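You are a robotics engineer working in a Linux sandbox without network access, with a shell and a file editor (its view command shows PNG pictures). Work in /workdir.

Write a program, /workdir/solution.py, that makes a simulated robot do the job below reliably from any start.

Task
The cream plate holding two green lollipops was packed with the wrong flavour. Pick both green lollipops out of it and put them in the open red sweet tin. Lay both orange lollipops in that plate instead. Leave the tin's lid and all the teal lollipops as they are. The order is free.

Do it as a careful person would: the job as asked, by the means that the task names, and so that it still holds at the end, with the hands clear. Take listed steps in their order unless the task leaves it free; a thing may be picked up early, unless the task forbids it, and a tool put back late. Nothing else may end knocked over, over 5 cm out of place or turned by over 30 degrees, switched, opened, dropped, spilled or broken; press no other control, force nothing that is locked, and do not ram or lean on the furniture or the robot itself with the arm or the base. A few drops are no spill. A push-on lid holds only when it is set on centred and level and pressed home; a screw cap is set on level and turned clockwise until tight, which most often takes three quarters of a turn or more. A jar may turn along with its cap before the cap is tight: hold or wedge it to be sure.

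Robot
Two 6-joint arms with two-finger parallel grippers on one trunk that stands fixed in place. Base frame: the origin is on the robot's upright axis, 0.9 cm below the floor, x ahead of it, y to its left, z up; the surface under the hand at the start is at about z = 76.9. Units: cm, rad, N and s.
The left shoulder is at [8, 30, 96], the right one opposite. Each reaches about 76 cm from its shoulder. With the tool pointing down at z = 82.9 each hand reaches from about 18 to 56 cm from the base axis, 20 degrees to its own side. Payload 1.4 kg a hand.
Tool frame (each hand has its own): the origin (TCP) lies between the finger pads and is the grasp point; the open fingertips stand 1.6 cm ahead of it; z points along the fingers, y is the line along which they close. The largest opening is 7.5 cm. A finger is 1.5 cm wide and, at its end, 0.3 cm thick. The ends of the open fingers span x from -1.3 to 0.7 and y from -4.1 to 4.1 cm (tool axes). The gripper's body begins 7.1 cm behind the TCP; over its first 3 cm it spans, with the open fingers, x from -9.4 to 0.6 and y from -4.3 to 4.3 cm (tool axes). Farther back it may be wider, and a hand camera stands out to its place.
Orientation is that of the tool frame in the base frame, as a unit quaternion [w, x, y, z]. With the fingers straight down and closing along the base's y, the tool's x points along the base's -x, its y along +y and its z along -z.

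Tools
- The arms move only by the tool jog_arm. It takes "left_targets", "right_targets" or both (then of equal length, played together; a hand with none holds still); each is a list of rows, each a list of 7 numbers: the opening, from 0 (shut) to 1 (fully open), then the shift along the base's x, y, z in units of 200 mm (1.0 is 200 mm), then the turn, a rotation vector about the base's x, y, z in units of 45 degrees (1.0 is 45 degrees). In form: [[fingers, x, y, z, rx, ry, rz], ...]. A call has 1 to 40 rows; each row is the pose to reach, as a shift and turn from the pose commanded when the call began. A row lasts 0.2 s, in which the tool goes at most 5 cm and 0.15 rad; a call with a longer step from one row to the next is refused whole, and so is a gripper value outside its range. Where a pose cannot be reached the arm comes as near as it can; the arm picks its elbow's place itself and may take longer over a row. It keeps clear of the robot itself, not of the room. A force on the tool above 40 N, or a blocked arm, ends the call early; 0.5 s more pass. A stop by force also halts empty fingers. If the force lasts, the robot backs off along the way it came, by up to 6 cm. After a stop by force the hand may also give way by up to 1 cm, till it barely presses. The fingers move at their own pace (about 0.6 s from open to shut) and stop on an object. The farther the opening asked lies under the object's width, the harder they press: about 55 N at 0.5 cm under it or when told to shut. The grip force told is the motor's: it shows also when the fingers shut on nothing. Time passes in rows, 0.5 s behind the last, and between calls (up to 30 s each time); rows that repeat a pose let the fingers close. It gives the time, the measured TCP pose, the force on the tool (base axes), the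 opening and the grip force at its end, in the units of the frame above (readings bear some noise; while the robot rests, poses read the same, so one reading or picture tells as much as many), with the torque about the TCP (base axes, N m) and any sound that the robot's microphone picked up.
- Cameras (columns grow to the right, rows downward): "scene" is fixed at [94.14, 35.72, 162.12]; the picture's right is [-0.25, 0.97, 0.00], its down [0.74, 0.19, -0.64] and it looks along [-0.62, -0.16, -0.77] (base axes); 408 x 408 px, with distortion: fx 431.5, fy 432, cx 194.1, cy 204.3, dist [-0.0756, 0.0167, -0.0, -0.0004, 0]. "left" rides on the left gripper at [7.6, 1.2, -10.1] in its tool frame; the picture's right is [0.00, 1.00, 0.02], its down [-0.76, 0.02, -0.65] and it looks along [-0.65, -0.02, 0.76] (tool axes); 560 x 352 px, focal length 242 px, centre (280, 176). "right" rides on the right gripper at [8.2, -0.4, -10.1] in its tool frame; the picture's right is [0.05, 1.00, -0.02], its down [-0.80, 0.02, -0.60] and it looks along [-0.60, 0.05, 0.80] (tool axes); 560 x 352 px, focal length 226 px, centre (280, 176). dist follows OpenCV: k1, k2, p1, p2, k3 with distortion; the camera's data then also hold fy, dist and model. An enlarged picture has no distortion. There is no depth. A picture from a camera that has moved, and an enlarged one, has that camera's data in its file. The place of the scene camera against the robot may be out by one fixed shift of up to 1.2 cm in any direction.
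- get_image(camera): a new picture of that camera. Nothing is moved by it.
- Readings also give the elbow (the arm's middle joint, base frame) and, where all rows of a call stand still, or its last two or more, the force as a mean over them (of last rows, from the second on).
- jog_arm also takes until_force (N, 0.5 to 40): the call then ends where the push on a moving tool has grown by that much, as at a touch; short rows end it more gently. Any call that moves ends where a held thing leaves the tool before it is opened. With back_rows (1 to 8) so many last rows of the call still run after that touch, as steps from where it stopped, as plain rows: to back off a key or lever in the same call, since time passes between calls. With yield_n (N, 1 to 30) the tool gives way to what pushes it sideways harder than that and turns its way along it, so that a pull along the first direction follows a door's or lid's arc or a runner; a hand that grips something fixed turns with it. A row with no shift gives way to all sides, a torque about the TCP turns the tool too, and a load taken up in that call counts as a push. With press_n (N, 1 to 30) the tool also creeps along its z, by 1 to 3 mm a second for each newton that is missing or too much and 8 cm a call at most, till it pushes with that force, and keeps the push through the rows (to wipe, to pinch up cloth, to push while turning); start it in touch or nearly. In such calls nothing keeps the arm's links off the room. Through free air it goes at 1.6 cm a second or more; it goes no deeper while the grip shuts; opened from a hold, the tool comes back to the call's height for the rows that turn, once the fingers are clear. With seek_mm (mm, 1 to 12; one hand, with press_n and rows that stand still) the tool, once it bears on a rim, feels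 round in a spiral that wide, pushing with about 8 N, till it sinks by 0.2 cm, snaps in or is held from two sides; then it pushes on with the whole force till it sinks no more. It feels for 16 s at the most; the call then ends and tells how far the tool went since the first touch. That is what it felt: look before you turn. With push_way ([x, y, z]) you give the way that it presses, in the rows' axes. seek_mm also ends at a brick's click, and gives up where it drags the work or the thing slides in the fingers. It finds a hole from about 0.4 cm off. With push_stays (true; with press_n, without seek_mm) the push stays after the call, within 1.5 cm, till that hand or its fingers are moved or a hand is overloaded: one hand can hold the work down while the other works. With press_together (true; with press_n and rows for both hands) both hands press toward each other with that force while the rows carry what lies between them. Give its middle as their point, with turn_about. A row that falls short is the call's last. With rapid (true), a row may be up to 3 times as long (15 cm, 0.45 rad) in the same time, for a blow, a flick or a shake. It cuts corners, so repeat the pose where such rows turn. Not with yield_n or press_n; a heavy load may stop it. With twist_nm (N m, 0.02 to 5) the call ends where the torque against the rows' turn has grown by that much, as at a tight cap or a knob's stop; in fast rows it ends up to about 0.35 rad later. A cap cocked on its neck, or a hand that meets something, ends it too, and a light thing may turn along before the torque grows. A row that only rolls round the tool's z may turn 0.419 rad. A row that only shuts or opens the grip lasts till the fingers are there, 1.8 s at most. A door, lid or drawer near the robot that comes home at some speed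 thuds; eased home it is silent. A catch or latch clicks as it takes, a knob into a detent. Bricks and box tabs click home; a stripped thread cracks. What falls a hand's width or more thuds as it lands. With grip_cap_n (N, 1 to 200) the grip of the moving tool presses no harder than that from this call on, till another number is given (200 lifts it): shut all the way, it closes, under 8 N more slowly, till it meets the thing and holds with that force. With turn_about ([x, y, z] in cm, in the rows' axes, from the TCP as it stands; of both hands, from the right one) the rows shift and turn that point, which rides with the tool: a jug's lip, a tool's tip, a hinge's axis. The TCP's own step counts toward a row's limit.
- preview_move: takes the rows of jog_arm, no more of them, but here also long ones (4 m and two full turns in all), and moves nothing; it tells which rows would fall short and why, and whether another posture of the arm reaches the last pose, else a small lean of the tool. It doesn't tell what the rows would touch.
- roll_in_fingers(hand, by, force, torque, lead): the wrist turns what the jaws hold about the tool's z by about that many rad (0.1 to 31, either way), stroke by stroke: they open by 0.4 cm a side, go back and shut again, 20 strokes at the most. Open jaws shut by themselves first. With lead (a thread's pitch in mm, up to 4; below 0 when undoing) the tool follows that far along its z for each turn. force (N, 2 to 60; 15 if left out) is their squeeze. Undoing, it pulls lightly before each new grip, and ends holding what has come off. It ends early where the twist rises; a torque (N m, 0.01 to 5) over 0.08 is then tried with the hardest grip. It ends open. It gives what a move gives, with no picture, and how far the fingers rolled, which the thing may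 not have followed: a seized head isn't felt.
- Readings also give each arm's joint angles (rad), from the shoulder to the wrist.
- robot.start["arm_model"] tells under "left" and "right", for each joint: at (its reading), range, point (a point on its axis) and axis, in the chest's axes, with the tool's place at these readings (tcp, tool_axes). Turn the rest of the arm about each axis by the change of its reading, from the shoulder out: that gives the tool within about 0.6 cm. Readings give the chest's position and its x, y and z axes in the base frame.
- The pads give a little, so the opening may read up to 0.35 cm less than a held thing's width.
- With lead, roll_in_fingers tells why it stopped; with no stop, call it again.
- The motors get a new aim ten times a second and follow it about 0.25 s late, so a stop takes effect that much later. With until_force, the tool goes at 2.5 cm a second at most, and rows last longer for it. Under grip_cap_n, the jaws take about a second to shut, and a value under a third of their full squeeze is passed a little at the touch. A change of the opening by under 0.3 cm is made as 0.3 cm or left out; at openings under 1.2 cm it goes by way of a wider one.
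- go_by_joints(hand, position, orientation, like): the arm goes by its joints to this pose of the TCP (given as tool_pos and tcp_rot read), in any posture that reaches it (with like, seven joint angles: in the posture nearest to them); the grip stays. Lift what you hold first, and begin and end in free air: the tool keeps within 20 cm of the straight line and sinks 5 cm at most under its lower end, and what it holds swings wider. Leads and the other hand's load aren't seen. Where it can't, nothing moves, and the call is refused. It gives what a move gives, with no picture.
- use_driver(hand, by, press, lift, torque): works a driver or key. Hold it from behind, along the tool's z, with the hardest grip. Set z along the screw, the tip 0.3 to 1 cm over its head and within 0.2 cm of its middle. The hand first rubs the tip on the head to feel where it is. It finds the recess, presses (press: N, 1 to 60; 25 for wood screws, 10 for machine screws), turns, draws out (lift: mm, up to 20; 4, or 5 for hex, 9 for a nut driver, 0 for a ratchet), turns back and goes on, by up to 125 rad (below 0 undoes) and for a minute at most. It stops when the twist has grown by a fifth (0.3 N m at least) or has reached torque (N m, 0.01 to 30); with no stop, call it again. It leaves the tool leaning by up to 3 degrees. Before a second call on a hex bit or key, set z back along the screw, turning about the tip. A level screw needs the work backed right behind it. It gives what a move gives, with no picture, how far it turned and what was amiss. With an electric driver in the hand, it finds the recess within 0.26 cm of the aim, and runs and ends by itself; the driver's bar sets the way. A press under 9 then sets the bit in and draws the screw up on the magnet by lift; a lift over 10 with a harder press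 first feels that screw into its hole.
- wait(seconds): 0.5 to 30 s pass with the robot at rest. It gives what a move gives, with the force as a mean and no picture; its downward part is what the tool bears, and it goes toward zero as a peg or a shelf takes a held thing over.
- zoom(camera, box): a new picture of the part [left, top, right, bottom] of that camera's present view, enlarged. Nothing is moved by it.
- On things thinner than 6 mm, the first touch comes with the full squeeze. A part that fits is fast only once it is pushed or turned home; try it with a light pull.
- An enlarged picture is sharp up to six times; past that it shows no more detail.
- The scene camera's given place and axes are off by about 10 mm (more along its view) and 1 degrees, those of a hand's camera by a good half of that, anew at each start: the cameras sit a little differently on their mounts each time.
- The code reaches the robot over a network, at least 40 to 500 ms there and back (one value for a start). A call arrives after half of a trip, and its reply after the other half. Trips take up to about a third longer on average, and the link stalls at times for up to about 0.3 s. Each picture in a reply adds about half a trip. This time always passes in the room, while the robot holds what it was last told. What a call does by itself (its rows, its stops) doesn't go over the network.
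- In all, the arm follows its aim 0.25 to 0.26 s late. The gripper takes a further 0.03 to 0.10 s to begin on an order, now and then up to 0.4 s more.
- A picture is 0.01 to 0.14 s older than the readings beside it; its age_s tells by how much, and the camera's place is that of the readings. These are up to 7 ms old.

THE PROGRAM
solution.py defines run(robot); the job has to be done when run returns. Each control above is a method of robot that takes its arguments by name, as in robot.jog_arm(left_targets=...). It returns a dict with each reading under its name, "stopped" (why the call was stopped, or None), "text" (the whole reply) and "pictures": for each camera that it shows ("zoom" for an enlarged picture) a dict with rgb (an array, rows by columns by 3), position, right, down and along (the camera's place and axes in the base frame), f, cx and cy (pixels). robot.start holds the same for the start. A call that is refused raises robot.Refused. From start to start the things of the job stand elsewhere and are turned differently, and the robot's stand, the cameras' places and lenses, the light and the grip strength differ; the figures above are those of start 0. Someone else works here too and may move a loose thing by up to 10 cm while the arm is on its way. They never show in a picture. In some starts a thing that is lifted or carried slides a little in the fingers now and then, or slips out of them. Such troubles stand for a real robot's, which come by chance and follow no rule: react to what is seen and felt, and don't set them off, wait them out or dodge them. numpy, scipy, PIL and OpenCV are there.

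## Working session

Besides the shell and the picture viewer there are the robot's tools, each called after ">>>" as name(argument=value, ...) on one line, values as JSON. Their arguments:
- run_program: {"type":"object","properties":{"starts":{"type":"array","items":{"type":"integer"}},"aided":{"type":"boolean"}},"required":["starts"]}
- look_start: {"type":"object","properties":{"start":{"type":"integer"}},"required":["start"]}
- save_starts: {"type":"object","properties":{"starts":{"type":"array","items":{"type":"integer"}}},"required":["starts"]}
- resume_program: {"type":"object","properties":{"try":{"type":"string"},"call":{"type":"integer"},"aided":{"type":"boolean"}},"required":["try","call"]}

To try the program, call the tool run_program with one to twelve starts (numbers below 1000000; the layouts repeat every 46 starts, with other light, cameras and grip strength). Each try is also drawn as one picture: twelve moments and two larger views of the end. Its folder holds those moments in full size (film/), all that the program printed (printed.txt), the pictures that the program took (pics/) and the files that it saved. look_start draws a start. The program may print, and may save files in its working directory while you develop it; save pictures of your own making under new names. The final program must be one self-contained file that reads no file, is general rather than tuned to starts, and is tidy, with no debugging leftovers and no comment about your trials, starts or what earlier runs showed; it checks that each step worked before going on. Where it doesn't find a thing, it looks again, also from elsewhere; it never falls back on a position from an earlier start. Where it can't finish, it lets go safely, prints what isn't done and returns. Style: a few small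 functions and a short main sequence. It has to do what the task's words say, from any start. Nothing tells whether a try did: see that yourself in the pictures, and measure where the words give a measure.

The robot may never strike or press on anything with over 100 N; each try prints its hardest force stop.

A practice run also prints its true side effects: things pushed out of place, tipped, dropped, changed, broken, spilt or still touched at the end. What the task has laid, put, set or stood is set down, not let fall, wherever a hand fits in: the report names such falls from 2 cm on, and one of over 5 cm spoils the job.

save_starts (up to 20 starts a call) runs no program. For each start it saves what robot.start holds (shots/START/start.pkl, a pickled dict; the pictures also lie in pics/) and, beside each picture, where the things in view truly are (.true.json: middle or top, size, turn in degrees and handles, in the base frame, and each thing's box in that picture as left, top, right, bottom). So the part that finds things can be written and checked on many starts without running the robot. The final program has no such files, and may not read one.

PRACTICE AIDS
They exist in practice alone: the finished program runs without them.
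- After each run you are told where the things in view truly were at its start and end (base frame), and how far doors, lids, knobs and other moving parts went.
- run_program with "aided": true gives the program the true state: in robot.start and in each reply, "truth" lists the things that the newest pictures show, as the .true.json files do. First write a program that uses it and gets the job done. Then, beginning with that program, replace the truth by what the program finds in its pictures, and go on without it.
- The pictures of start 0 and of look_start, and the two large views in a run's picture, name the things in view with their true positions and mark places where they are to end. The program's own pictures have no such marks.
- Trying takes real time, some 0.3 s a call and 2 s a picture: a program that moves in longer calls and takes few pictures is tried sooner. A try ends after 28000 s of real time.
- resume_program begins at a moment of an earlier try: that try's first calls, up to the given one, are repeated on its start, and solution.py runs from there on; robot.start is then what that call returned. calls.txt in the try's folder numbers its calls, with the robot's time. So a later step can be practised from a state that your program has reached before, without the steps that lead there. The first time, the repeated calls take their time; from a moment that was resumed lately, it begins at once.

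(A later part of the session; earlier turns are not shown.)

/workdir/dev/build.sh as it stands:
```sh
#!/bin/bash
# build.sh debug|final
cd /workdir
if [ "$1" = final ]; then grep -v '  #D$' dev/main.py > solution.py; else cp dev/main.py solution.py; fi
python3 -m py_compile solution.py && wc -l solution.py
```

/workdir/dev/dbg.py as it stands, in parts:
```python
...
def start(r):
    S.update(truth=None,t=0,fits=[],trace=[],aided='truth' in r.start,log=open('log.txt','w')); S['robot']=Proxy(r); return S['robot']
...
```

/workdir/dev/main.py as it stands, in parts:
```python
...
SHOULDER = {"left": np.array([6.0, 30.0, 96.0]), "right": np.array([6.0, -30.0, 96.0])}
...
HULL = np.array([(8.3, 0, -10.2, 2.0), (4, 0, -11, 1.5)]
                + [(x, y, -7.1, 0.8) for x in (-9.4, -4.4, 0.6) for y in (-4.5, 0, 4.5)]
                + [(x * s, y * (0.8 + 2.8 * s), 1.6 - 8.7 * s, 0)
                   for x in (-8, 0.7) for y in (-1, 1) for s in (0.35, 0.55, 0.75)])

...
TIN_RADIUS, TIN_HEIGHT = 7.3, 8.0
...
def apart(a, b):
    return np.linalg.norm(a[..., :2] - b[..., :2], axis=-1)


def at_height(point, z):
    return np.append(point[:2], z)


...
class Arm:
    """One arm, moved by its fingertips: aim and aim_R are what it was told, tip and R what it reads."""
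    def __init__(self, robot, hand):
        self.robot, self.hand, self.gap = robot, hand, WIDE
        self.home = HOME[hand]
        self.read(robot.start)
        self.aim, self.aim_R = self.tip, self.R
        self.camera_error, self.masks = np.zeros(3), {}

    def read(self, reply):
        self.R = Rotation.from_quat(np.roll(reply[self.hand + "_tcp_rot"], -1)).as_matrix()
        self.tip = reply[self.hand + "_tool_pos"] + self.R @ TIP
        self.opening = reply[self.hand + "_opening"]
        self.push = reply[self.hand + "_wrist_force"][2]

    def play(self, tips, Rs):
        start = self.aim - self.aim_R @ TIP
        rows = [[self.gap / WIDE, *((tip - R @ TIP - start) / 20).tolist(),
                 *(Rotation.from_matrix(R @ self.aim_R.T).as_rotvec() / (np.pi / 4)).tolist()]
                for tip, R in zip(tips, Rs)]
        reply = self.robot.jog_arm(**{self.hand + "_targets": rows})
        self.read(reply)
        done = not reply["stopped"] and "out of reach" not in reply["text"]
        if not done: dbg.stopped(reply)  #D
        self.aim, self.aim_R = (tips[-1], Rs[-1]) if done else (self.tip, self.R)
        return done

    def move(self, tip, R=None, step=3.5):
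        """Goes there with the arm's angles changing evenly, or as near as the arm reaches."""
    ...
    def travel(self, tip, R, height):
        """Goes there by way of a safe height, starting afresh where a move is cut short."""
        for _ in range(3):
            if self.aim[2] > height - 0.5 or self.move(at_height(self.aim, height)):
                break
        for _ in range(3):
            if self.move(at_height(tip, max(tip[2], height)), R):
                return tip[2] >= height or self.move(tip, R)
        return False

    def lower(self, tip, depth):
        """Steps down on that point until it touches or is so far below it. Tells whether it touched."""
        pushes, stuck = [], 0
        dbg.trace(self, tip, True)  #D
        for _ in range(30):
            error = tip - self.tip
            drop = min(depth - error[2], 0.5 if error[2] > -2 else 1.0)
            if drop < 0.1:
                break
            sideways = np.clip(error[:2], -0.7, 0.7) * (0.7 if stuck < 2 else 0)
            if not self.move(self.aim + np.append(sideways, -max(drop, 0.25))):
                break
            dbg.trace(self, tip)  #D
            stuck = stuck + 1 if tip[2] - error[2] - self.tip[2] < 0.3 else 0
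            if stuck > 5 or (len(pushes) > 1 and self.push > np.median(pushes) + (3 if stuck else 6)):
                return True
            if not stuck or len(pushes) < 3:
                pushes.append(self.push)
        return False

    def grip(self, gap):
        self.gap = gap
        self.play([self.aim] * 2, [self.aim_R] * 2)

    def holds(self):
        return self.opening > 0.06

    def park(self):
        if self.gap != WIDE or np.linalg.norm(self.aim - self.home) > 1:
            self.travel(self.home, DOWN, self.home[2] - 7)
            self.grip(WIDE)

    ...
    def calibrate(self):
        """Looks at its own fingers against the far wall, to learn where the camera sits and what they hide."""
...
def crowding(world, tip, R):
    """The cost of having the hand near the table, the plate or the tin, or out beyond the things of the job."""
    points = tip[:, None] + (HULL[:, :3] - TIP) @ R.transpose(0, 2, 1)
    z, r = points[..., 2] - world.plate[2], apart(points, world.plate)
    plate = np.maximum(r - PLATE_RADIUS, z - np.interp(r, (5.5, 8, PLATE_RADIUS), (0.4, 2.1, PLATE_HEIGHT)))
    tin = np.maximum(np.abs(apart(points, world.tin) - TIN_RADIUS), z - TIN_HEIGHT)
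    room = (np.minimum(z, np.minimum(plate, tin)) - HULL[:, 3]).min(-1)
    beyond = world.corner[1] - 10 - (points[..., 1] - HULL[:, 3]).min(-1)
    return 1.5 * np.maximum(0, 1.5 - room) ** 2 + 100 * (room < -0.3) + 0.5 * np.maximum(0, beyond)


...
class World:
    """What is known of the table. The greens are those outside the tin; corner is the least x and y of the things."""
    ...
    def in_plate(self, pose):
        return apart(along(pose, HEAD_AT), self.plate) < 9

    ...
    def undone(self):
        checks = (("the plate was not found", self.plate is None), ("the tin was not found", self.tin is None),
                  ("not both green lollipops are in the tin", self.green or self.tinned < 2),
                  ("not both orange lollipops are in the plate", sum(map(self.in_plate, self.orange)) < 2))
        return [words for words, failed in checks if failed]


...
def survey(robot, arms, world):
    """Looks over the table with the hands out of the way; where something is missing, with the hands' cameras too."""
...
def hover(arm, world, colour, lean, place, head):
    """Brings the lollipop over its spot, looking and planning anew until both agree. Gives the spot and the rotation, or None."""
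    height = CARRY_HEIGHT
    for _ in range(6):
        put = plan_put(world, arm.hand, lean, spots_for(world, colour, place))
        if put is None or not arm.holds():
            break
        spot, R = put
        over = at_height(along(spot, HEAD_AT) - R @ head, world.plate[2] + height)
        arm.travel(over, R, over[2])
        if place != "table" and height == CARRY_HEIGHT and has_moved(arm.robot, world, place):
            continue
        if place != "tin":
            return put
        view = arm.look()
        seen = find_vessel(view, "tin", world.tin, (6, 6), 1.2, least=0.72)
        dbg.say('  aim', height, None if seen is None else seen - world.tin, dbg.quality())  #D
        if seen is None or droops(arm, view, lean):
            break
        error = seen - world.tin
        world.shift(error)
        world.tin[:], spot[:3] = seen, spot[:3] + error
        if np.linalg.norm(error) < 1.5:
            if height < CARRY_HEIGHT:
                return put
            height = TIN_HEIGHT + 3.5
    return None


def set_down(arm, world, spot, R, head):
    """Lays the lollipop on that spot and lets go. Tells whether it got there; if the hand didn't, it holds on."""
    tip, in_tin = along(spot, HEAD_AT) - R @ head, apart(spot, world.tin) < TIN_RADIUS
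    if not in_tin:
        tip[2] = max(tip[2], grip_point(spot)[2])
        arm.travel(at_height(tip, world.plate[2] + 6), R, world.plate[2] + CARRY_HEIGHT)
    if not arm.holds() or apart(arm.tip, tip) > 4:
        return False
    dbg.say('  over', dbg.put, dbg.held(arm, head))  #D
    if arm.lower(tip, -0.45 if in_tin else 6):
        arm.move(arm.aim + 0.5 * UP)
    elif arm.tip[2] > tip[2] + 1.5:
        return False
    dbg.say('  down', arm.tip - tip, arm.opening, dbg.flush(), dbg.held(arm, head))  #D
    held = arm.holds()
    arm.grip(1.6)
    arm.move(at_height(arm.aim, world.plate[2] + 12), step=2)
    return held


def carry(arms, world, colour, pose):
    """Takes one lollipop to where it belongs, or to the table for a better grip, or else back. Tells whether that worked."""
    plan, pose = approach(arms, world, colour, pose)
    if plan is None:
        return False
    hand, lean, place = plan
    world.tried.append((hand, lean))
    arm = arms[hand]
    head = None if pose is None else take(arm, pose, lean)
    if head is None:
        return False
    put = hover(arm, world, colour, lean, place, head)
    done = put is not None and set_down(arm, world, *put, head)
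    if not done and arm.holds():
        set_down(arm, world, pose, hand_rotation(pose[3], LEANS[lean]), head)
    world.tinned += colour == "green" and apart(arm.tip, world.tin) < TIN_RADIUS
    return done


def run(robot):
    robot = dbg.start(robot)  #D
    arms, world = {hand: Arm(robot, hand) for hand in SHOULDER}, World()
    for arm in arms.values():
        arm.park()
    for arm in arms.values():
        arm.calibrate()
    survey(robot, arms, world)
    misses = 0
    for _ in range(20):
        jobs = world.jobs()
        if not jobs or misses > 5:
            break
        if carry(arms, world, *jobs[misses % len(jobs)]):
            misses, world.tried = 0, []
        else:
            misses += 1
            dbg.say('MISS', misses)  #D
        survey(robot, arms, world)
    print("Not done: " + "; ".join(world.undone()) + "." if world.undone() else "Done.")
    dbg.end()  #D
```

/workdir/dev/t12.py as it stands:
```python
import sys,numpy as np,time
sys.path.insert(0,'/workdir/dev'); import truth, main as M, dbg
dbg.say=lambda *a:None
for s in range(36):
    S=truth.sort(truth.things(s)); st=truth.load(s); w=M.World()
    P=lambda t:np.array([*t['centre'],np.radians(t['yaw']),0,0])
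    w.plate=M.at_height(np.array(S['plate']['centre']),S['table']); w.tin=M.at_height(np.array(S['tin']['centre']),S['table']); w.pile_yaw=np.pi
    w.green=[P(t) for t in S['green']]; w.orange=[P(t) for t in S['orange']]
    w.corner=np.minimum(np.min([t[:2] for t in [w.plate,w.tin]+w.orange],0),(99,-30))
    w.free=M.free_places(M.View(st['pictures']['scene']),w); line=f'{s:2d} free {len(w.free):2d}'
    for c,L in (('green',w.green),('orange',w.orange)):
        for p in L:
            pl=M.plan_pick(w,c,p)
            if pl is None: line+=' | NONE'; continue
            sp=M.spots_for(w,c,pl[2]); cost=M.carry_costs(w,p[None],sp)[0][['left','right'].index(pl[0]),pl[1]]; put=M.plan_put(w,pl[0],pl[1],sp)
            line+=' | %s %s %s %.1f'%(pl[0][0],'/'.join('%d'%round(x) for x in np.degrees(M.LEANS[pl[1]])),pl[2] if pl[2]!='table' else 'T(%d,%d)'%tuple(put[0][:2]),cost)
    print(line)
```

View /workdir/dev/m.png

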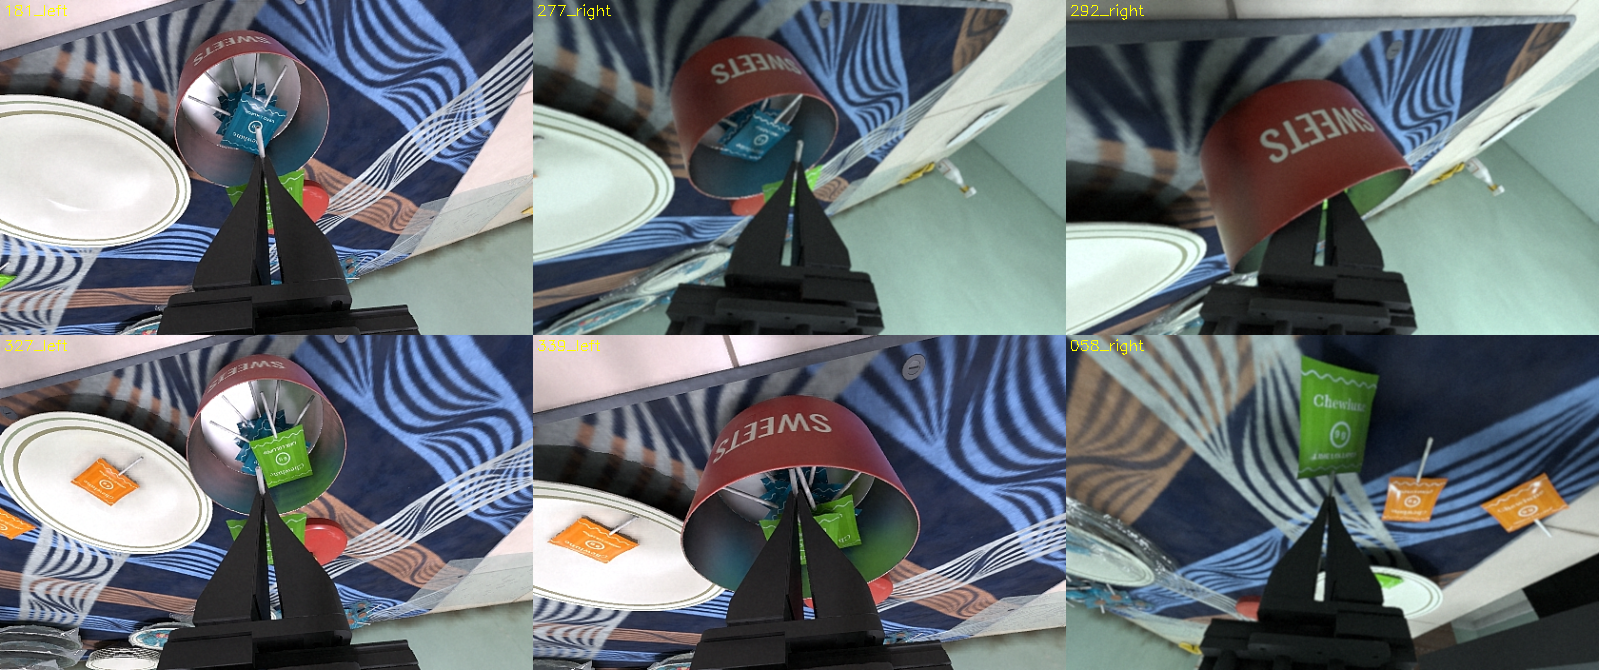

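```bash
cd /workdir && grep -rhoE "stopped in row [0-9]+[^']{0,120}" runs/*/log.txt runs/*/printed.txt 2>/dev/null | sed 's/row [0-9]*/row N/; s/[0-9.]* N/X N/g' | sort | uniq -c | sort -rn | head; python3 - <<'E'
p='/workdir/dev/main.py'; s=open(p).read()
def rep(a,b):
    global s
    assert s.count(a)==1,(s.count(a),a); s=s.replace(a,b)
rep("for s in (0.35, 0.55, 0.75)])","for s in (0.3, 0.45, 0.6, 0.75)])")
rep("""    tin = np.maximum(np.abs(apart(points, world.tin) - TIN_RADIUS), z - TIN_HEIGHT)
    room = (np.minimum(z, np.minimum(plate, tin)) - HULL[:, 3]).min(-1)
""","""    tin = np.maximum(np.abs(apart(points, world.tin) - TIN_RADIUS), z - TIN_HEIGHT) - 0.4
    room = (np.minimum(z, np.minimum(plate, tin)) - HULL[:, 3]).min(-1)
""")
rep("(6, 6), 1.2, least=0.72)","(6, 6), 1.2, least=0.55)")
rep("""        return self.opening > 0.06
""","""        return self.gap == 0 and self.opening > 0.06
""")
rep("""        done = not reply["stopped"] and "out of reach" not in reply["text"]
""","""        self.blocked = bool(reply["stopped"]) and "left the tool" not in reply["stopped"]
        done = not reply["stopped"] and "out of reach" not in reply["text"]
""")
rep("self.camera_error, self.masks = np.zeros(3), {}","self.camera_error, self.masks, self.blocked = np.zeros(3), {}, False")
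rep("""                return tip[2] >= height or self.move(tip, R)
        return False
""","""                return tip[2] >= height or self.move(tip, R)
            if self.blocked:
                break
        return False
""")
rep("""        arm.travel(over, R, over[2])
        if place != "table" and""","""        if not arm.travel(over, R, over[2]) or not arm.holds():
            continue
        if place != "table" and""")
rep('''Tells whether it got there; if the hand didn't, it holds on."""''','''Tells whether the hand got there; if not, it holds on."""''')
rep("""    elif arm.tip[2] > tip[2] + 1.5:
        return False
""","""    elif arm.holds() and arm.tip[2] > tip[2] + 1.5:
        return False
""")
rep("""    held = arm.holds()
    arm.grip(1.6)
    arm.move(at_height(arm.aim, world.plate[2] + 12), step=2)
    return held
""","""    release(arm, world)
    return True


def let_go(arm, world):
    \"\"\"Lowers what the hand still holds onto whatever is below.\"\"\"
    if arm.holds():
        arm.lower(at_height(arm.tip, world.plate[2]), 3)
        release(arm, world)
""")
rep('''def set_down(arm, world, spot, R, head):''','''def release(arm, world):
    arm.grip(1.6)
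    arm.move(at_height(arm.aim, world.plate[2] + 12), step=2)


def set_down(arm, world, spot, R, head):''')
rep("""    world.tinned += colour == "green" and apart(arm.tip, world.tin) < TIN_RADIUS
    return done
""","""        let_go(arm, world)
    world.tinned += done and place == "tin"
    return done
""")
i=s.index("def run(robot):")
s=s[:i]+'''def repack(robot, arms, world):
    """Carries one lollipop after another, looking over the table each time to see what is left to do."""
    misses = 0
    for _ in range(24):
        jobs = world.jobs()
        if not jobs or misses > 7:
            break
        if carry(arms, world, *jobs[misses % len(jobs)]):
            misses, world.tried = 0, []
        else:
            misses += 1
            dbg.say('MISS', misses)  #D
        survey(robot, arms, world)


def run(robot):
    robot = dbg.start(robot)  #D
    arms, world = {hand: Arm(robot, hand) for hand in SHOULDER}, World()
    try:
        for arm in arms.values():
            arm.park()
        for arm in arms.values():
            arm.calibrate()
        survey(robot, arms, world)
        repack(robot, arms, world)
    except robot.Refused as refusal:
        print("The robot refused a call:", refusal)
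        for arm in arms.values():
            let_go(arm, world)
    print("Not done: " + "; ".join(world.undone()) + "." if world.undone() else "Done.")
    dbg.end()  #D
'''
open(p,'w').write(s)
E
dev/build.sh debug && python3 dev/t12.py | awk '{m=0; for(i=1;i<=NF;i++) if($i ~ /^[0-9]+\.[0-9]$/ && $i+0>m) m=$i+0; if (m>4.5 || /NONE/) print}'
```

```text
     14 stopped in rowX N (right hand): the force on the tool changed by as much as was asked; the commanded pose now lies on the row
     10 stopped in rowX N (right hand): the held thing left the tool; the commanded pose is now the measured one
      2 stopped in rowX N (left hand): the held thing left the tool; the commanded pose is now the measured one
      1 stopped in rowX N (right hand): the force on the tool passed its limit at X N (the readings are from after the stop); the commanded pose
852 solution.py
 3 free 51 | r 0/30/20 T(41,8) 6.8 | r 0/30/10 T(41,3) 5.3 | r 0/10/-10 plate 0.4 | r 0/25/-10 plate 1.3
 7 free 25 | l 0/30/-10 T(51,38) 5.3 | l 0/30/-20 T(46,33) 6.5 | r 180/10/0 plate 0.1 | r 0/18/20 plate 2.6
 9 free 39 | r 0/10/10 T(36,-12) 5.6 | r 0/18/0 T(36,-12) 5.3 | r 180/0/0 plate 0.0 | r 180/0/0 plate 0.0
10 free 33 | l 0/30/-10 T(46,28) 5.1 | r 0/10/0 T(51,-32) 5.3 | r 0/10/-10 plate 0.3 | r 180/18/0 plate 0.5
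16 free 39 | l 0/25/-10 T(46,28) 4.1 | l 0/25/-20 T(41,28) 5.3 | r 180/0/0 plate 0.0 | r 0/10/10 plate 0.3
18 free 35 | l 0/25/20 T(41,33) 5.2 | l 0/25/10 T(41,33) 4.1 | r 180/0/0 plate 0.0 | r 0/18/0 plate 0.5
26 free 41 | l 180/0/-20 tin 1.6 | l 180/10/-10 tin 0.8 | r 0/0/0 plate 0.2 | r 180/0/-38 plate 5.1
30 free 25 | r 0/25/30 T(46,-12) 10.6 | r 0/25/20 T(46,-12) 7.7 | r 0/18/-10 plate 1.4 | r 0/35/20 plate 5.9
32 free 19 | l 180/0/30 tin 4.4 | r 180/0/30 tin 7.1 | r 0/10/-10 plate 0.4 | r 0/0/20 plate 0.9
```

```bash
cd /workdir && python3 - <<'E'
p='/workdir/dev/main.py'; s=open(p).read()
a="""        if not arm.travel(over, R, over[2]) or not arm.holds():
            continue
"""
b="""        arm.travel(over, R, over[2])
        if arm.blocked or not arm.holds():
            break
"""
assert s.count(a)==1; s=s.replace(a,b)
a="        if put is None or not arm.holds():\n"; assert s.count(a)==1; s=s.replace(a,"        if put is None:\n")
a="""            if self.move(at_height(tip, max(tip[2], height)), R):
                return tip[2] >= height or self.move(tip, R)
            if self.blocked:
                break
        return False
"""
b="""            if self.move(at_height(tip, max(tip[2], height)), R) or self.blocked:
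                break
        if tip[2] < height and not self.blocked:
            self.move(tip, R)
"""
assert s.count(a)==1; s=s.replace(a,b)
open(p,'w').write(s)
E
dev/build.sh debug
cat > dev/sum.sh <<'E'
#!/bin/bash
# sum.sh RUNPREFIX
for d in /workdir/runs/$1_start*; do echo "== $(basename $d) $(grep -c shut $d/log.txt) picks; cam $(grep 'camera error' $d/log.txt | sed 's/.*error//' | tr '\n' ' ') tinq $(grep ' aim ' $d/log.txt | awk '{print $NF}' | sort -n | head -1) pale $(grep ' pale ' $d/log.txt | awk '{print $NF}' | sort -n | head -1) $(grep -E ' down .*in tin' $d/log.txt | sed 's/.*in tin//' | tr '\n' ' ')"; grep -E "MISS|STOPPED|SOUND|lifted 0.0 |WORLD (left|right)" $d/log.txt | cut -c1-170; done
E
chmod +x dev/sum.sh
```

```text
852 solution.py
```

>>> run_program(starts=[51,56,57,58,62,64,67,69], aided=true)

```text
start 51: the program ran to its end; ended at 363 s after 317 calls; force stops 0; side effects: none; picture: runs/015_start51/film.png
truly, at the start (base frame, cm): lollipop middle [43.8, -11.7, 76.1], turned 16.0 degrees; tin top [42.4, 6.7, 75.4], turned -88.0 degrees; lollipop middle [45.2, -16.7, 76.1], turned 17.0 degrees; lollipop middle [40.0, -36.4, 75.4], turned 81.0 degrees; plate middle [43.1, -14.6, 76.7], turned -74.0 degrees; lollipop middle [62.9, -33.5, 75.4], turned -20.0 degrees; lollipop middle [42.4, 8.0, 79.0], turned 142.0 degrees; sweet tin middle [42.4, 6.7, 79.0], turned -88.0 degrees; lollipop middle [42.6, 5.2, 78.2], turned -133.0 degrees; lollipop middle [42.1, 7.4, 77.4], turned 162.0 degrees; lollipop middle [42.2, 5.8, 76.6], turned -153.0 degrees; lollipop gift pack middle [37.8, -66.2, 89.0], turned 10.0 degrees; lollipop gift pack middle [37.8, -65.9, 85.0], turned -165.0 degrees; lollipop gift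 pack middle [37.7, -65.5, 81.0], turned 5.0 degrees
truly, at the end (base frame, cm): lollipop middle [42.1, 6.4, 80.6], turned -169.0 degrees; lollipop middle [42.2, 6.6, 79.8], turned -179.0 degrees; lollipop middle [45.2, -12.6, 75.9], turned 100.0 degrees; plate middle [43.0, -13.9, 76.7], turned -73.0 degrees; lollipop middle [40.4, -15.5, 76.1], turned -82.0 degrees; lollipop gift pack middle [37.8, -66.2, 89.0], turned 10.0 degrees; lollipop gift pack middle [37.8, -65.9, 85.0], turned -165.0 degrees; lollipop gift pack middle [37.7, -65.5, 81.0], turned 5.0 degrees; lollipop gift pack middle [37.6, -65.4, 77.0], turned -165.0 degrees; lollipop middle [42.7, 8.1, 79.0], turned 142.0 degrees; sweet tin middle [42.4, 6.7, 79.0], turned -88.0 degrees
Done.
t 361.4

start 56: the program ran to its end; ended at 305 s after 285 calls; force stops 0; side effects: none; picture: runs/015_start56/film.png
truly, at the start (base frame, cm): lollipop middle [49.0, -10.1, 78.0], turned 2.0 degrees; lollipop middle [49.2, -15.3, 78.0], turned 8.0 degrees; lollipop middle [44.7, -40.8, 77.3], turned -40.0 degrees; plate middle [47.6, -12.8, 78.6], turned -88.0 degrees; lollipop middle [62.3, -28.8, 77.3], turned -165.0 degrees; lollipop middle [46.1, 10.5, 80.9], turned 145.0 degrees; sweet tin middle [46.1, 9.2, 80.9], turned -85.0 degrees; lollipop middle [46.4, 7.8, 80.1], turned -130.0 degrees; lid middle [65.8, 15.8, 79.1], turned -102.0 degrees; lollipop gift pack middle [43.2, -66.5, 82.9], turned 42.0 degrees; lollipop gift pack middle [43.8, -67.0, 90.9], turned 47.0 degrees; lollipop gift pack middle [43.5, -66.8, 86.9], turned -128.0 degrees; lollipop gift pack middle [43.2, -66.5, 78.9], turned -128.0 degrees
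truly, at the end (base frame, cm): lollipop middle [46.3, 9.4, 82.5], turned -175.0 degrees; lollipop middle [46.4, 10.0, 81.7], turned -174.0 degrees; lollipop middle [50.1, -13.1, 77.9], turned 29.0 degrees; plate middle [47.8, -11.3, 78.6], turned -84.0 degrees; lollipop middle [45.5, -9.0, 77.9], turned -149.0 degrees; lollipop gift pack middle [43.8, -67.0, 90.9], turned 47.0 degrees; lollipop gift pack middle [43.5, -66.8, 86.9], turned -128.0 degrees; lollipop gift pack middle [43.2, -66.5, 82.9], turned 42.0 degrees; lollipop middle [46.5, 11.1, 80.9], turned 150.0 degrees; sweet tin middle [46.0, 9.2, 80.9], turned -85.0 degrees; lollipop gift pack middle [43.2, -66.5, 78.9], turned -128.0 degrees
Done.
t 304.1

start 57: the program ran to its end; ended at 223 s after 196 calls; force stops 0; side effects: none; picture: runs/015_start57/film.png
truly, at the start (base frame, cm): lollipop middle [55.5, -13.8, 77.1], turned -101.0 degrees; tin top [43.8, 7.1, 76.6], turned -94.0 degrees; lollipop middle [50.4, -14.2, 77.2], turned -98.0 degrees; lollipop middle [35.7, -28.8, 76.6], turned 172.0 degrees; plate middle [53.2, -13.1, 77.9], turned 171.0 degrees; lollipop middle [51.7, -33.5, 76.6], turned -33.0 degrees; lollipop middle [44.0, 8.4, 80.2], turned 136.0 degrees; sweet tin middle [43.8, 7.1, 80.2], turned -94.0 degrees; lollipop middle [43.9, 5.6, 79.4], turned -139.0 degrees; lollipop middle [43.6, 7.8, 78.6], turned 156.0 degrees; lollipop middle [43.5, 6.2, 77.8], turned -159.0 degrees; lollipop middle [43.4, 7.1, 77.0], turned 176.0 degrees
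truly, at the end (base frame, cm): lollipop middle [43.5, 6.9, 81.7], turned -159.0 degrees; lollipop middle [44.2, 7.8, 80.9], turned -179.0 degrees; lollipop middle [53.8, -14.5, 77.2], turned -120.0 degrees; plate middle [52.5, -13.0, 77.9], turned 169.0 degrees; lollipop middle [49.5, -11.4, 77.3], turned 87.0 degrees; lollipop gift pack middle [30.1, -73.3, 90.2], turned -12.0 degrees; lollipop gift pack middle [30.1, -73.0, 86.2], turned 173.0 degrees; sweet tin middle [43.8, 7.1, 80.2], turned -94.0 degrees; lollipop middle [44.3, 8.4, 80.1], turned 133.0 degrees; lollipop gift pack middle [30.2, -72.6, 82.2], turned -17.0 degrees; lollipop middle [44.1, 5.6, 79.3], turned -141.0 degrees; lollipop middle [43.7, 7.8, 78.5], turned 155.0 degrees; lollipop middle [43.4, 7.1, 76.9], turned 176.0 degrees; lollipop gift pack middle [30.2, -72.6, 78.2], turned 173.0 degrees
Done.
t 221.3

start 58: the program ran to its end; ended at 401 s after 291 calls; force stops 0; side effects: none; picture: runs/015_start58/film.png
truly, at the start (base frame, cm): lollipop middle [57.0, 6.8, 77.3], turned -97.0 degrees; tin top [42.8, 29.6, 76.7], turned -90.0 degrees; lollipop middle [51.6, 7.0, 77.3], turned -89.0 degrees; lollipop middle [35.6, -15.6, 76.7], turned 64.0 degrees; plate middle [54.3, 8.1, 78.0], turned -174.0 degrees; lollipop middle [57.3, -21.4, 76.7], turned -70.0 degrees; sweet tin middle [42.8, 29.6, 80.3], turned -90.0 degrees; lollipop middle [42.9, 30.9, 80.3], turned 140.0 degrees; lollipop middle [43.0, 28.2, 79.5], turned -135.0 degrees; lollipop middle [42.6, 30.3, 78.7], turned 160.0 degrees; lollipop middle [42.6, 28.7, 77.9], turned -155.0 degrees; lollipop middle [42.5, 29.6, 77.1], turned 180.0 degrees
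truly, at the end (base frame, cm): lollipop middle [43.5, 29.3, 81.1], turned -170.0 degrees; lollipop middle [42.6, 29.4, 81.9], turned -170.0 degrees; lollipop middle [57.7, 8.8, 77.4], turned 106.0 degrees; plate middle [54.7, 7.2, 78.0], turned -168.0 degrees; lollipop middle [54.7, 4.7, 77.5], turned -57.0 degrees; lollipop gift pack middle [34.4, -60.7, 90.3], turned -62.0 degrees; sweet tin middle [42.8, 29.6, 80.3], turned -90.0 degrees; lollipop gift pack middle [34.7, -60.5, 86.3], turned 123.0 degrees; lollipop middle [43.8, 31.0, 80.3], turned 139.0 degrees; lollipop middle [43.6, 28.2, 79.5], turned -136.0 degrees; lollipop middle [42.9, 30.3, 78.7], turned 160.0 degrees; lollipop middle [42.7, 28.8, 77.9], turned -155.0 degrees; lollipop middle [42.5, 29.6, 77.1], turned 180.0 degrees; lollipop gift pack middle [35.1, -60.3, 82.3], turned -67.0 degrees; lollipop gift pack middle [35.1, -60.2, 78.3], turned 123.0 degrees
Done.
t 398.9

start 62: the program ran to its end; ended at 467 s after 291 calls; force stops 0; side effects: none; picture: runs/015_start62/film.png
truly, at the start (base frame, cm): lollipop middle [48.2, -7.9, 77.5], turned 7.0 degrees; lollipop middle [48.9, -13.1, 77.6], turned 8.0 degrees; lollipop middle [37.9, -39.1, 76.9], turned 93.0 degrees; plate middle [47.1, -10.7, 78.2], turned -83.0 degrees; lollipop middle [54.5, -35.4, 76.9], turned -37.0 degrees; sweet tin middle [47.1, 10.4, 80.5], turned -95.0 degrees; lollipop middle [47.3, 11.7, 80.5], turned 135.0 degrees; lollipop middle [47.2, 8.9, 79.7], turned -140.0 degrees; lid middle [72.4, 18.8, 78.7], turned -153.0 degrees; lollipop gift pack middle [29.7, -73.4, 82.5], turned 8.0 degrees; lollipop gift pack middle [29.9, -74.1, 90.5], turned 13.0 degrees; lollipop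 gift pack middle [29.8, -73.8, 86.5], turned -162.0 degrees
truly, at the end (base frame, cm): lollipop middle [47.1, 11.0, 82.1], turned 174.0 degrees; lollipop middle [47.0, 10.9, 81.3], turned 174.0 degrees; lollipop middle [44.6, -8.9, 77.5], turned 111.0 degrees; plate middle [47.2, -9.5, 78.2], turned -78.0 degrees; lollipop middle [50.3, -9.3, 77.5], turned -76.0 degrees; lollipop gift pack middle [29.9, -74.1, 90.5], turned 13.0 degrees; sweet tin middle [47.1, 10.4, 80.5], turned -95.0 degrees; lollipop gift pack middle [29.8, -73.8, 86.5], turned -162.0 degrees; lollipop middle [47.5, 11.8, 80.5], turned 135.0 degrees; lollipop middle [47.3, 9.0, 79.7], turned -140.0 degrees; lollipop gift pack middle [29.7, -73.4, 82.5], turned 8.0 degrees; lollipop gift pack middle [29.7, -73.3, 78.5], turned -162.0 degrees
Done.
t 463.7

start 64: the program ran to its end; ended at 302 s after 238 calls; force stops 0; side effects: none; picture: runs/015_start64/film.png
truly, at the start (base frame, cm): lollipop middle [53.0, -7.8, 76.6], turned -89.0 degrees; tin top [47.2, 18.2, 76.0], turned -88.0 degrees; lollipop middle [47.8, -7.9, 76.6], turned -88.0 degrees; lollipop middle [43.6, -30.5, 76.0], turned 139.0 degrees; plate middle [50.4, -6.3, 77.3], turned -179.0 degrees; lollipop middle [56.7, -29.6, 76.0], turned -37.0 degrees; lollipop middle [47.3, 19.5, 79.6], turned 142.0 degrees; sweet tin middle [47.2, 18.2, 79.6], turned -88.0 degrees; lollipop middle [47.6, 16.7, 78.8], turned -133.0 degrees; lollipop middle [47.0, 18.9, 78.0], turned 162.0 degrees; lollipop middle [47.1, 17.3, 77.2], turned -153.0 degrees; lollipop middle [46.9, 18.2, 76.4], turned -178.0 degrees
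truly, at the end (base frame, cm): lollipop middle [47.1, 18.5, 80.4], turned 168.0 degrees; tin top [47.2, 18.1, 76.0], turned -88.0 degrees; lollipop middle [47.4, 18.3, 81.2], turned -168.0 degrees; lollipop middle [55.1, -7.1, 77.0], turned -76.0 degrees; plate middle [51.3, -6.1, 77.3], turned -176.0 degrees; lollipop middle [49.9, -5.7, 76.4], turned 78.0 degrees; lollipop gift pack middle [41.0, -60.3, 89.6], turned 40.0 degrees; lollipop gift pack middle [40.8, -60.1, 85.6], turned -135.0 degrees; lollipop gift pack middle [40.5, -59.8, 81.6], turned 35.0 degrees; lollipop gift pack middle [40.5, -59.7, 77.6], turned -135.0 degrees; sweet tin middle [47.2, 18.1, 79.6], turned -88.0 degrees; lollipop middle [48.0, 20.2, 79.6], turned 142.0 degrees; lollipop middle [47.9, 17.1, 78.8], turned -133.0 degrees; lollipop middle [47.1, 19.0, 78.0], turned 162.0 degrees; lollipop middle [47.1, 17.3, 77.2], turned -153.0 degrees; lollipop middle [46.9, 18.1, 76.4], turned -178.0 degrees
Done.
t 300.0

start 67: the program ran to its end; ended at 234 s after 197 calls; force stops 0; side effects: none; picture: runs/015_start67/film.png
truly, at the start (base frame, cm): lollipop middle [43.9, 18.4, 76.6], turned 165.0 degrees; tin top [41.9, 45.6, 76.0], turned -84.0 degrees; lollipop middle [46.3, 23.4, 76.5], turned 160.0 degrees; lollipop middle [41.8, 1.4, 76.0], turned 49.0 degrees; plate middle [46.0, 20.5, 77.3], turned 76.0 degrees; lollipop middle [60.0, 1.9, 76.0], turned 43.0 degrees; lollipop gift pack middle [44.0, -54.5, 89.6], turned -23.0 degrees; lollipop gift pack middle [44.1, -54.2, 85.6], turned 162.0 degrees; lollipop gift pack middle [44.2, -53.8, 81.6], turned -28.0 degrees; lollipop gift pack middle [44.2, -53.8, 77.6], turned 162.0 degrees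; lollipop middle [41.9, 46.9, 79.6], turned 146.0 degrees; sweet tin middle [41.9, 45.6, 79.6], turned -84.0 degrees; lollipop middle [42.3, 44.1, 78.8], turned -129.0 degrees; lollipop middle [41.6, 46.2, 78.0], turned 166.0 degrees; lollipop middle [41.8, 44.7, 77.2], turned -149.0 degrees; lollipop middle [41.5, 45.5, 76.4], turned -174.0 degrees
truly, at the end (base frame, cm): lollipop middle [41.2, 45.8, 81.1], turned 162.0 degrees; lollipop middle [41.3, 46.1, 80.3], turned 162.0 degrees; lollipop middle [49.3, 20.8, 76.7], turned 67.0 degrees; plate middle [45.9, 20.3, 77.3], turned 77.0 degrees; lollipop middle [43.6, 19.4, 76.5], turned -92.0 degrees; lollipop gift pack middle [44.0, -54.5, 89.6], turned -23.0 degrees; sweet tin middle [41.9, 45.6, 79.6], turned -84.0 degrees; lollipop middle [41.9, 46.9, 79.5], turned 145.0 degrees; lollipop gift pack middle [44.1, -54.2, 85.6], turned 162.0 degrees; lollipop middle [42.3, 44.1, 78.7], turned -129.0 degrees; lollipop gift pack middle [44.2, -53.8, 81.6], turned -28.0 degrees; lollipop gift pack middle [44.2, -53.8, 77.6], turned 162.0 degrees
Done.
t 232.8

start 69: the program ran to its end; ended at 342 s after 293 calls; force stops 0; side effects: none; picture: runs/015_start69/film.png
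truly, at the start (base frame, cm): lollipop middle [50.8, -17.1, 76.2], turned -3.0 degrees; lollipop middle [50.6, -22.4, 76.2], turned -2.0 degrees; lollipop middle [42.7, -49.3, 75.5], turned -75.0 degrees; plate middle [49.2, -19.7, 76.8], turned -93.0 degrees; lollipop middle [53.4, -36.2, 75.5], turned -165.0 degrees; sweet tin middle [50.5, 4.3, 79.1], turned -96.0 degrees; lollipop middle [50.8, 5.6, 79.1], turned 134.0 degrees; lollipop middle [50.6, 2.8, 78.3], turned -141.0 degrees; lollipop middle [50.4, 5.0, 77.5], turned 154.0 degrees
truly, at the end (base frame, cm): lollipop middle [50.7, 4.4, 80.7], turned 161.0 degrees; lollipop middle [50.3, 4.7, 79.9], turned 162.0 degrees; lollipop middle [51.2, -18.7, 76.2], turned 118.0 degrees; plate middle [49.6, -20.7, 76.8], turned -95.0 degrees; lollipop middle [46.8, -19.7, 76.1], turned 88.0 degrees; lollipop gift pack middle [32.9, -75.6, 89.1], turned -3.0 degrees; lollipop gift pack middle [32.9, -75.3, 85.1], turned -178.0 degrees; lollipop gift pack middle [32.9, -74.8, 81.1], turned -8.0 degrees
Done.
t 340.5
```

```bash
cd /workdir && dev/sum.sh 015; grep -E " down .*in tin" runs/015_start{56,58,64,57}/log.txt | cut -d: -f2- | cut -c1-220
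```

```text
== 015_start51 7 picks; cam  [ 0.06  0.38 -0.47]  [ 1.14 -0.2  -0.78]  tinq 1.11 pale 0.98  [1.75 0.04 4.6 ]  [1.81 0.11 5.7 ] 
   97 STOPPED ['stopped in row 4 (right hand): the held thing left the tool; the commanded pose is now the measured one']
  105 MISS 1
== 015_start56 6 picks; cam  [-0.16  0.71 -0.35]  [-0.43  0.25  0.42]  tinq 1.23 pale 0.89  [2.24 0.04 4.7 ]  [2.55 0.38 5.5 ] 
== 015_start57 4 picks; cam  [0.63 0.7  0.2 ]  [ 0.65 -0.03 -0.83]  tinq 1.13 pale 0.80  [2.45 1.04 4.7 ]  [1.71 0.77 5.9 ] 
== 015_start58 7 picks; cam  [-0.12 -0.36 -0.04]  [0.27 0.29 0.07]  tinq 0.95 pale 0.78  [ 1.72 -0.13  4.7 ]  [1.82 0.17 5.4 ] 
   65 STOPPED ['stopped in row 3 (left hand): the held thing left the tool; the commanded pose is now the measured one']
   65   lifted 0.0 | true-head [ 0.39  0.71 -2.74] yaw -89.0 tilt 6
   65 MISS 1
  224 STOPPED ['stopped in row 4 (left hand): the held thing left the tool; the commanded pose is now the measured one']
  230 MISS 1
== 015_start62 6 picks; cam  [-0.93 -0.25  0.81]  [ 0.    0.16 -0.13]  tinq 1.23 pale 0.94  [1.83 0.   5.1 ]  [2.03 0.34 5.5 ] 
== 015_start64 5 picks; cam  [-1.32  0.14  1.04]  [ 1.19  0.45 -0.32]  tinq 0.94 pale 0.95  [ 1.53 -0.4   5.1 ]  [2.22 0.67 5.4 ] 
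  190 STOPPED ["right hand out of reach, approached as far as the arm can: row 1 (row 1: the arm can't take that pose from this posture; short by 0.0 cm and 0.052 rad)"]
== 015_start67 4 picks; cam  [-0.88  0.09  0.51]  [-0.4   0.12  0.99]  tinq 1.17 pale 0.92  [ 1.56 -0.33  5.4 ]  [ 1.36 -0.33  6.  ] 
== 015_start69 6 picks; cam  [-0.47 -0.15  0.76]  [ 0.28 -0.    0.97]  tinq 1.34 pale 0.84  [ 1.64 -0.36  4.7 ]  [ 2.13 -0.7   5.6 ] 
  164   down [0.39 0.45 0.5 ] 0.16 1.9/0.0/3.0 1.4/0.1/1.4 1.2/0.2/2.7 0.8/0.5/2.8 0.7/0.6/3.1 0.6/0.6/4.1 0.5/0.6/4.2 | true-head [ 0.11 -0.18 -0.03] yaw 162.0 tilt 4 in tin [2.24 0.04 4.7 ]
  216   down [0.53 0.58 0.51] 0.16 1.9/0.3/2.5 1.0/0.1/1.2 1.0/0.2/1.9 0.7/0.5/3.1 0.7/0.7/3.9 0.6/0.7/3.7 0.5/0.8/4.6 | true-head [-0.19  0.01 -0.46] yaw -178.0 tilt 4 in tin [2.55 0.38 5.5 ]
  123   down [0.22 0.01 0.83] 0.15 4.9/0.0/2.6 3.8/0.1/1.2 2.9/0.0/2.2 1.8/0.0/2.1 1.4/0.1/0.7 1.0/0.1/0.7 0.8/0.2/5.5 | true-head [-0.39  0.07 -0.47] yaw -170.0 tilt 3 in tin [ 1.72 -0.13  4.7 ]
  336   down [-0.02 -0.08  0.46] 0.15 3.6/0.4/5.1 2.6/0.1/4.4 1.8/0.2/4.0 1.3/0.1/6.1 0.9/0.0/6.4 0.6/0.0/6.8 0.4/0.0/7.3 | true-head [ 0.1   0.24 -0.05] yaw -170.0 tilt 177 in tin [1.82 0.17 5.4 ]
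  129   down [ 0.06 -0.06  0.34] 0.17 4.6/0.1/1.5 3.7/0.1/2.6 2.6/0.0/1.8 1.6/0.1/1.7 1.0/0.1/2.0 0.6/0.1/1.3 0.3/0.1/1.9 | true-head [-0.1   0.4   0.02] yaw 172.0 tilt 2 in tin [ 1.53 -0.4   5.1 ]
  188   down [0.42 0.51 0.6 ] 0.15 0.9/0.4/1.5 0.8/0.4/2.0 0.8/0.4/2.1 0.7/0.5/2.0 0.7/0.5/2.9 0.6/0.5/2.4 0.5/0.7/3.7 | true-head [-0.23 -0.38 -1.35] yaw -170.0 tilt 14 in tin [2.22 0.67 5.4 ]
   73   down [0.52 0.43 0.48] 0.17 0.9/0.2/0.2 0.8/0.1/-0.6 0.8/0.1/0.7 0.7/0.4/1.2 0.6/0.5/1.4 0.6/0.5/1.9 0.4/0.7/2.5 | true-head [ 0.09 -1.36 -0.69] yaw -179.0 tilt 9 in tin [2.45 1.04 4.7 ]
  123   down [0.14 0.12 0.51] 0.17 4.2/0.1/0.8 3.3/0.1/-0.9 2.5/0.2/1.6 1.1/0.2/-0.6 1.1/0.0/-0.8 0.6/0.1/-0.1 0.5/0.2/0.8 | true-head [ 0.19 -1.42 -0.53] yaw -159.0 tilt 19 in tin [1.71 0.77 5.9 ]
```

```bash
cd /workdir && python3 - <<'E'
p='/workdir/dev/main.py'; s=open(p).read()
def rep(a,b):
    global s
    assert s.count(a)==1,(s.count(a),a); s=s.replace(a,b)
rep("def lower(self, tip, depth):","def lower(self, tip, depth, gently=False):")
rep("""            if stuck > 5 or (len(pushes) > 1 and self.push > np.median(pushes) + (3 if stuck else 6)):
                return True
""","""            pressing = len(pushes) > 1 and self.push > np.median(pushes) + (3 if stuck else 6)
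            if pressing or stuck > (1 if gently and error[2] > -1.5 else 5):
                return True
""")
rep("arm.lower(tip, -0.45 if in_tin else 6):","arm.lower(tip, -0.45 if in_tin else 6, gently=in_tin):")
rep("self.plate) < 9","self.plate) < 7")
open(p,'w').write(s)
E
dev/build.sh debug
```

```text
853 solution.py
```

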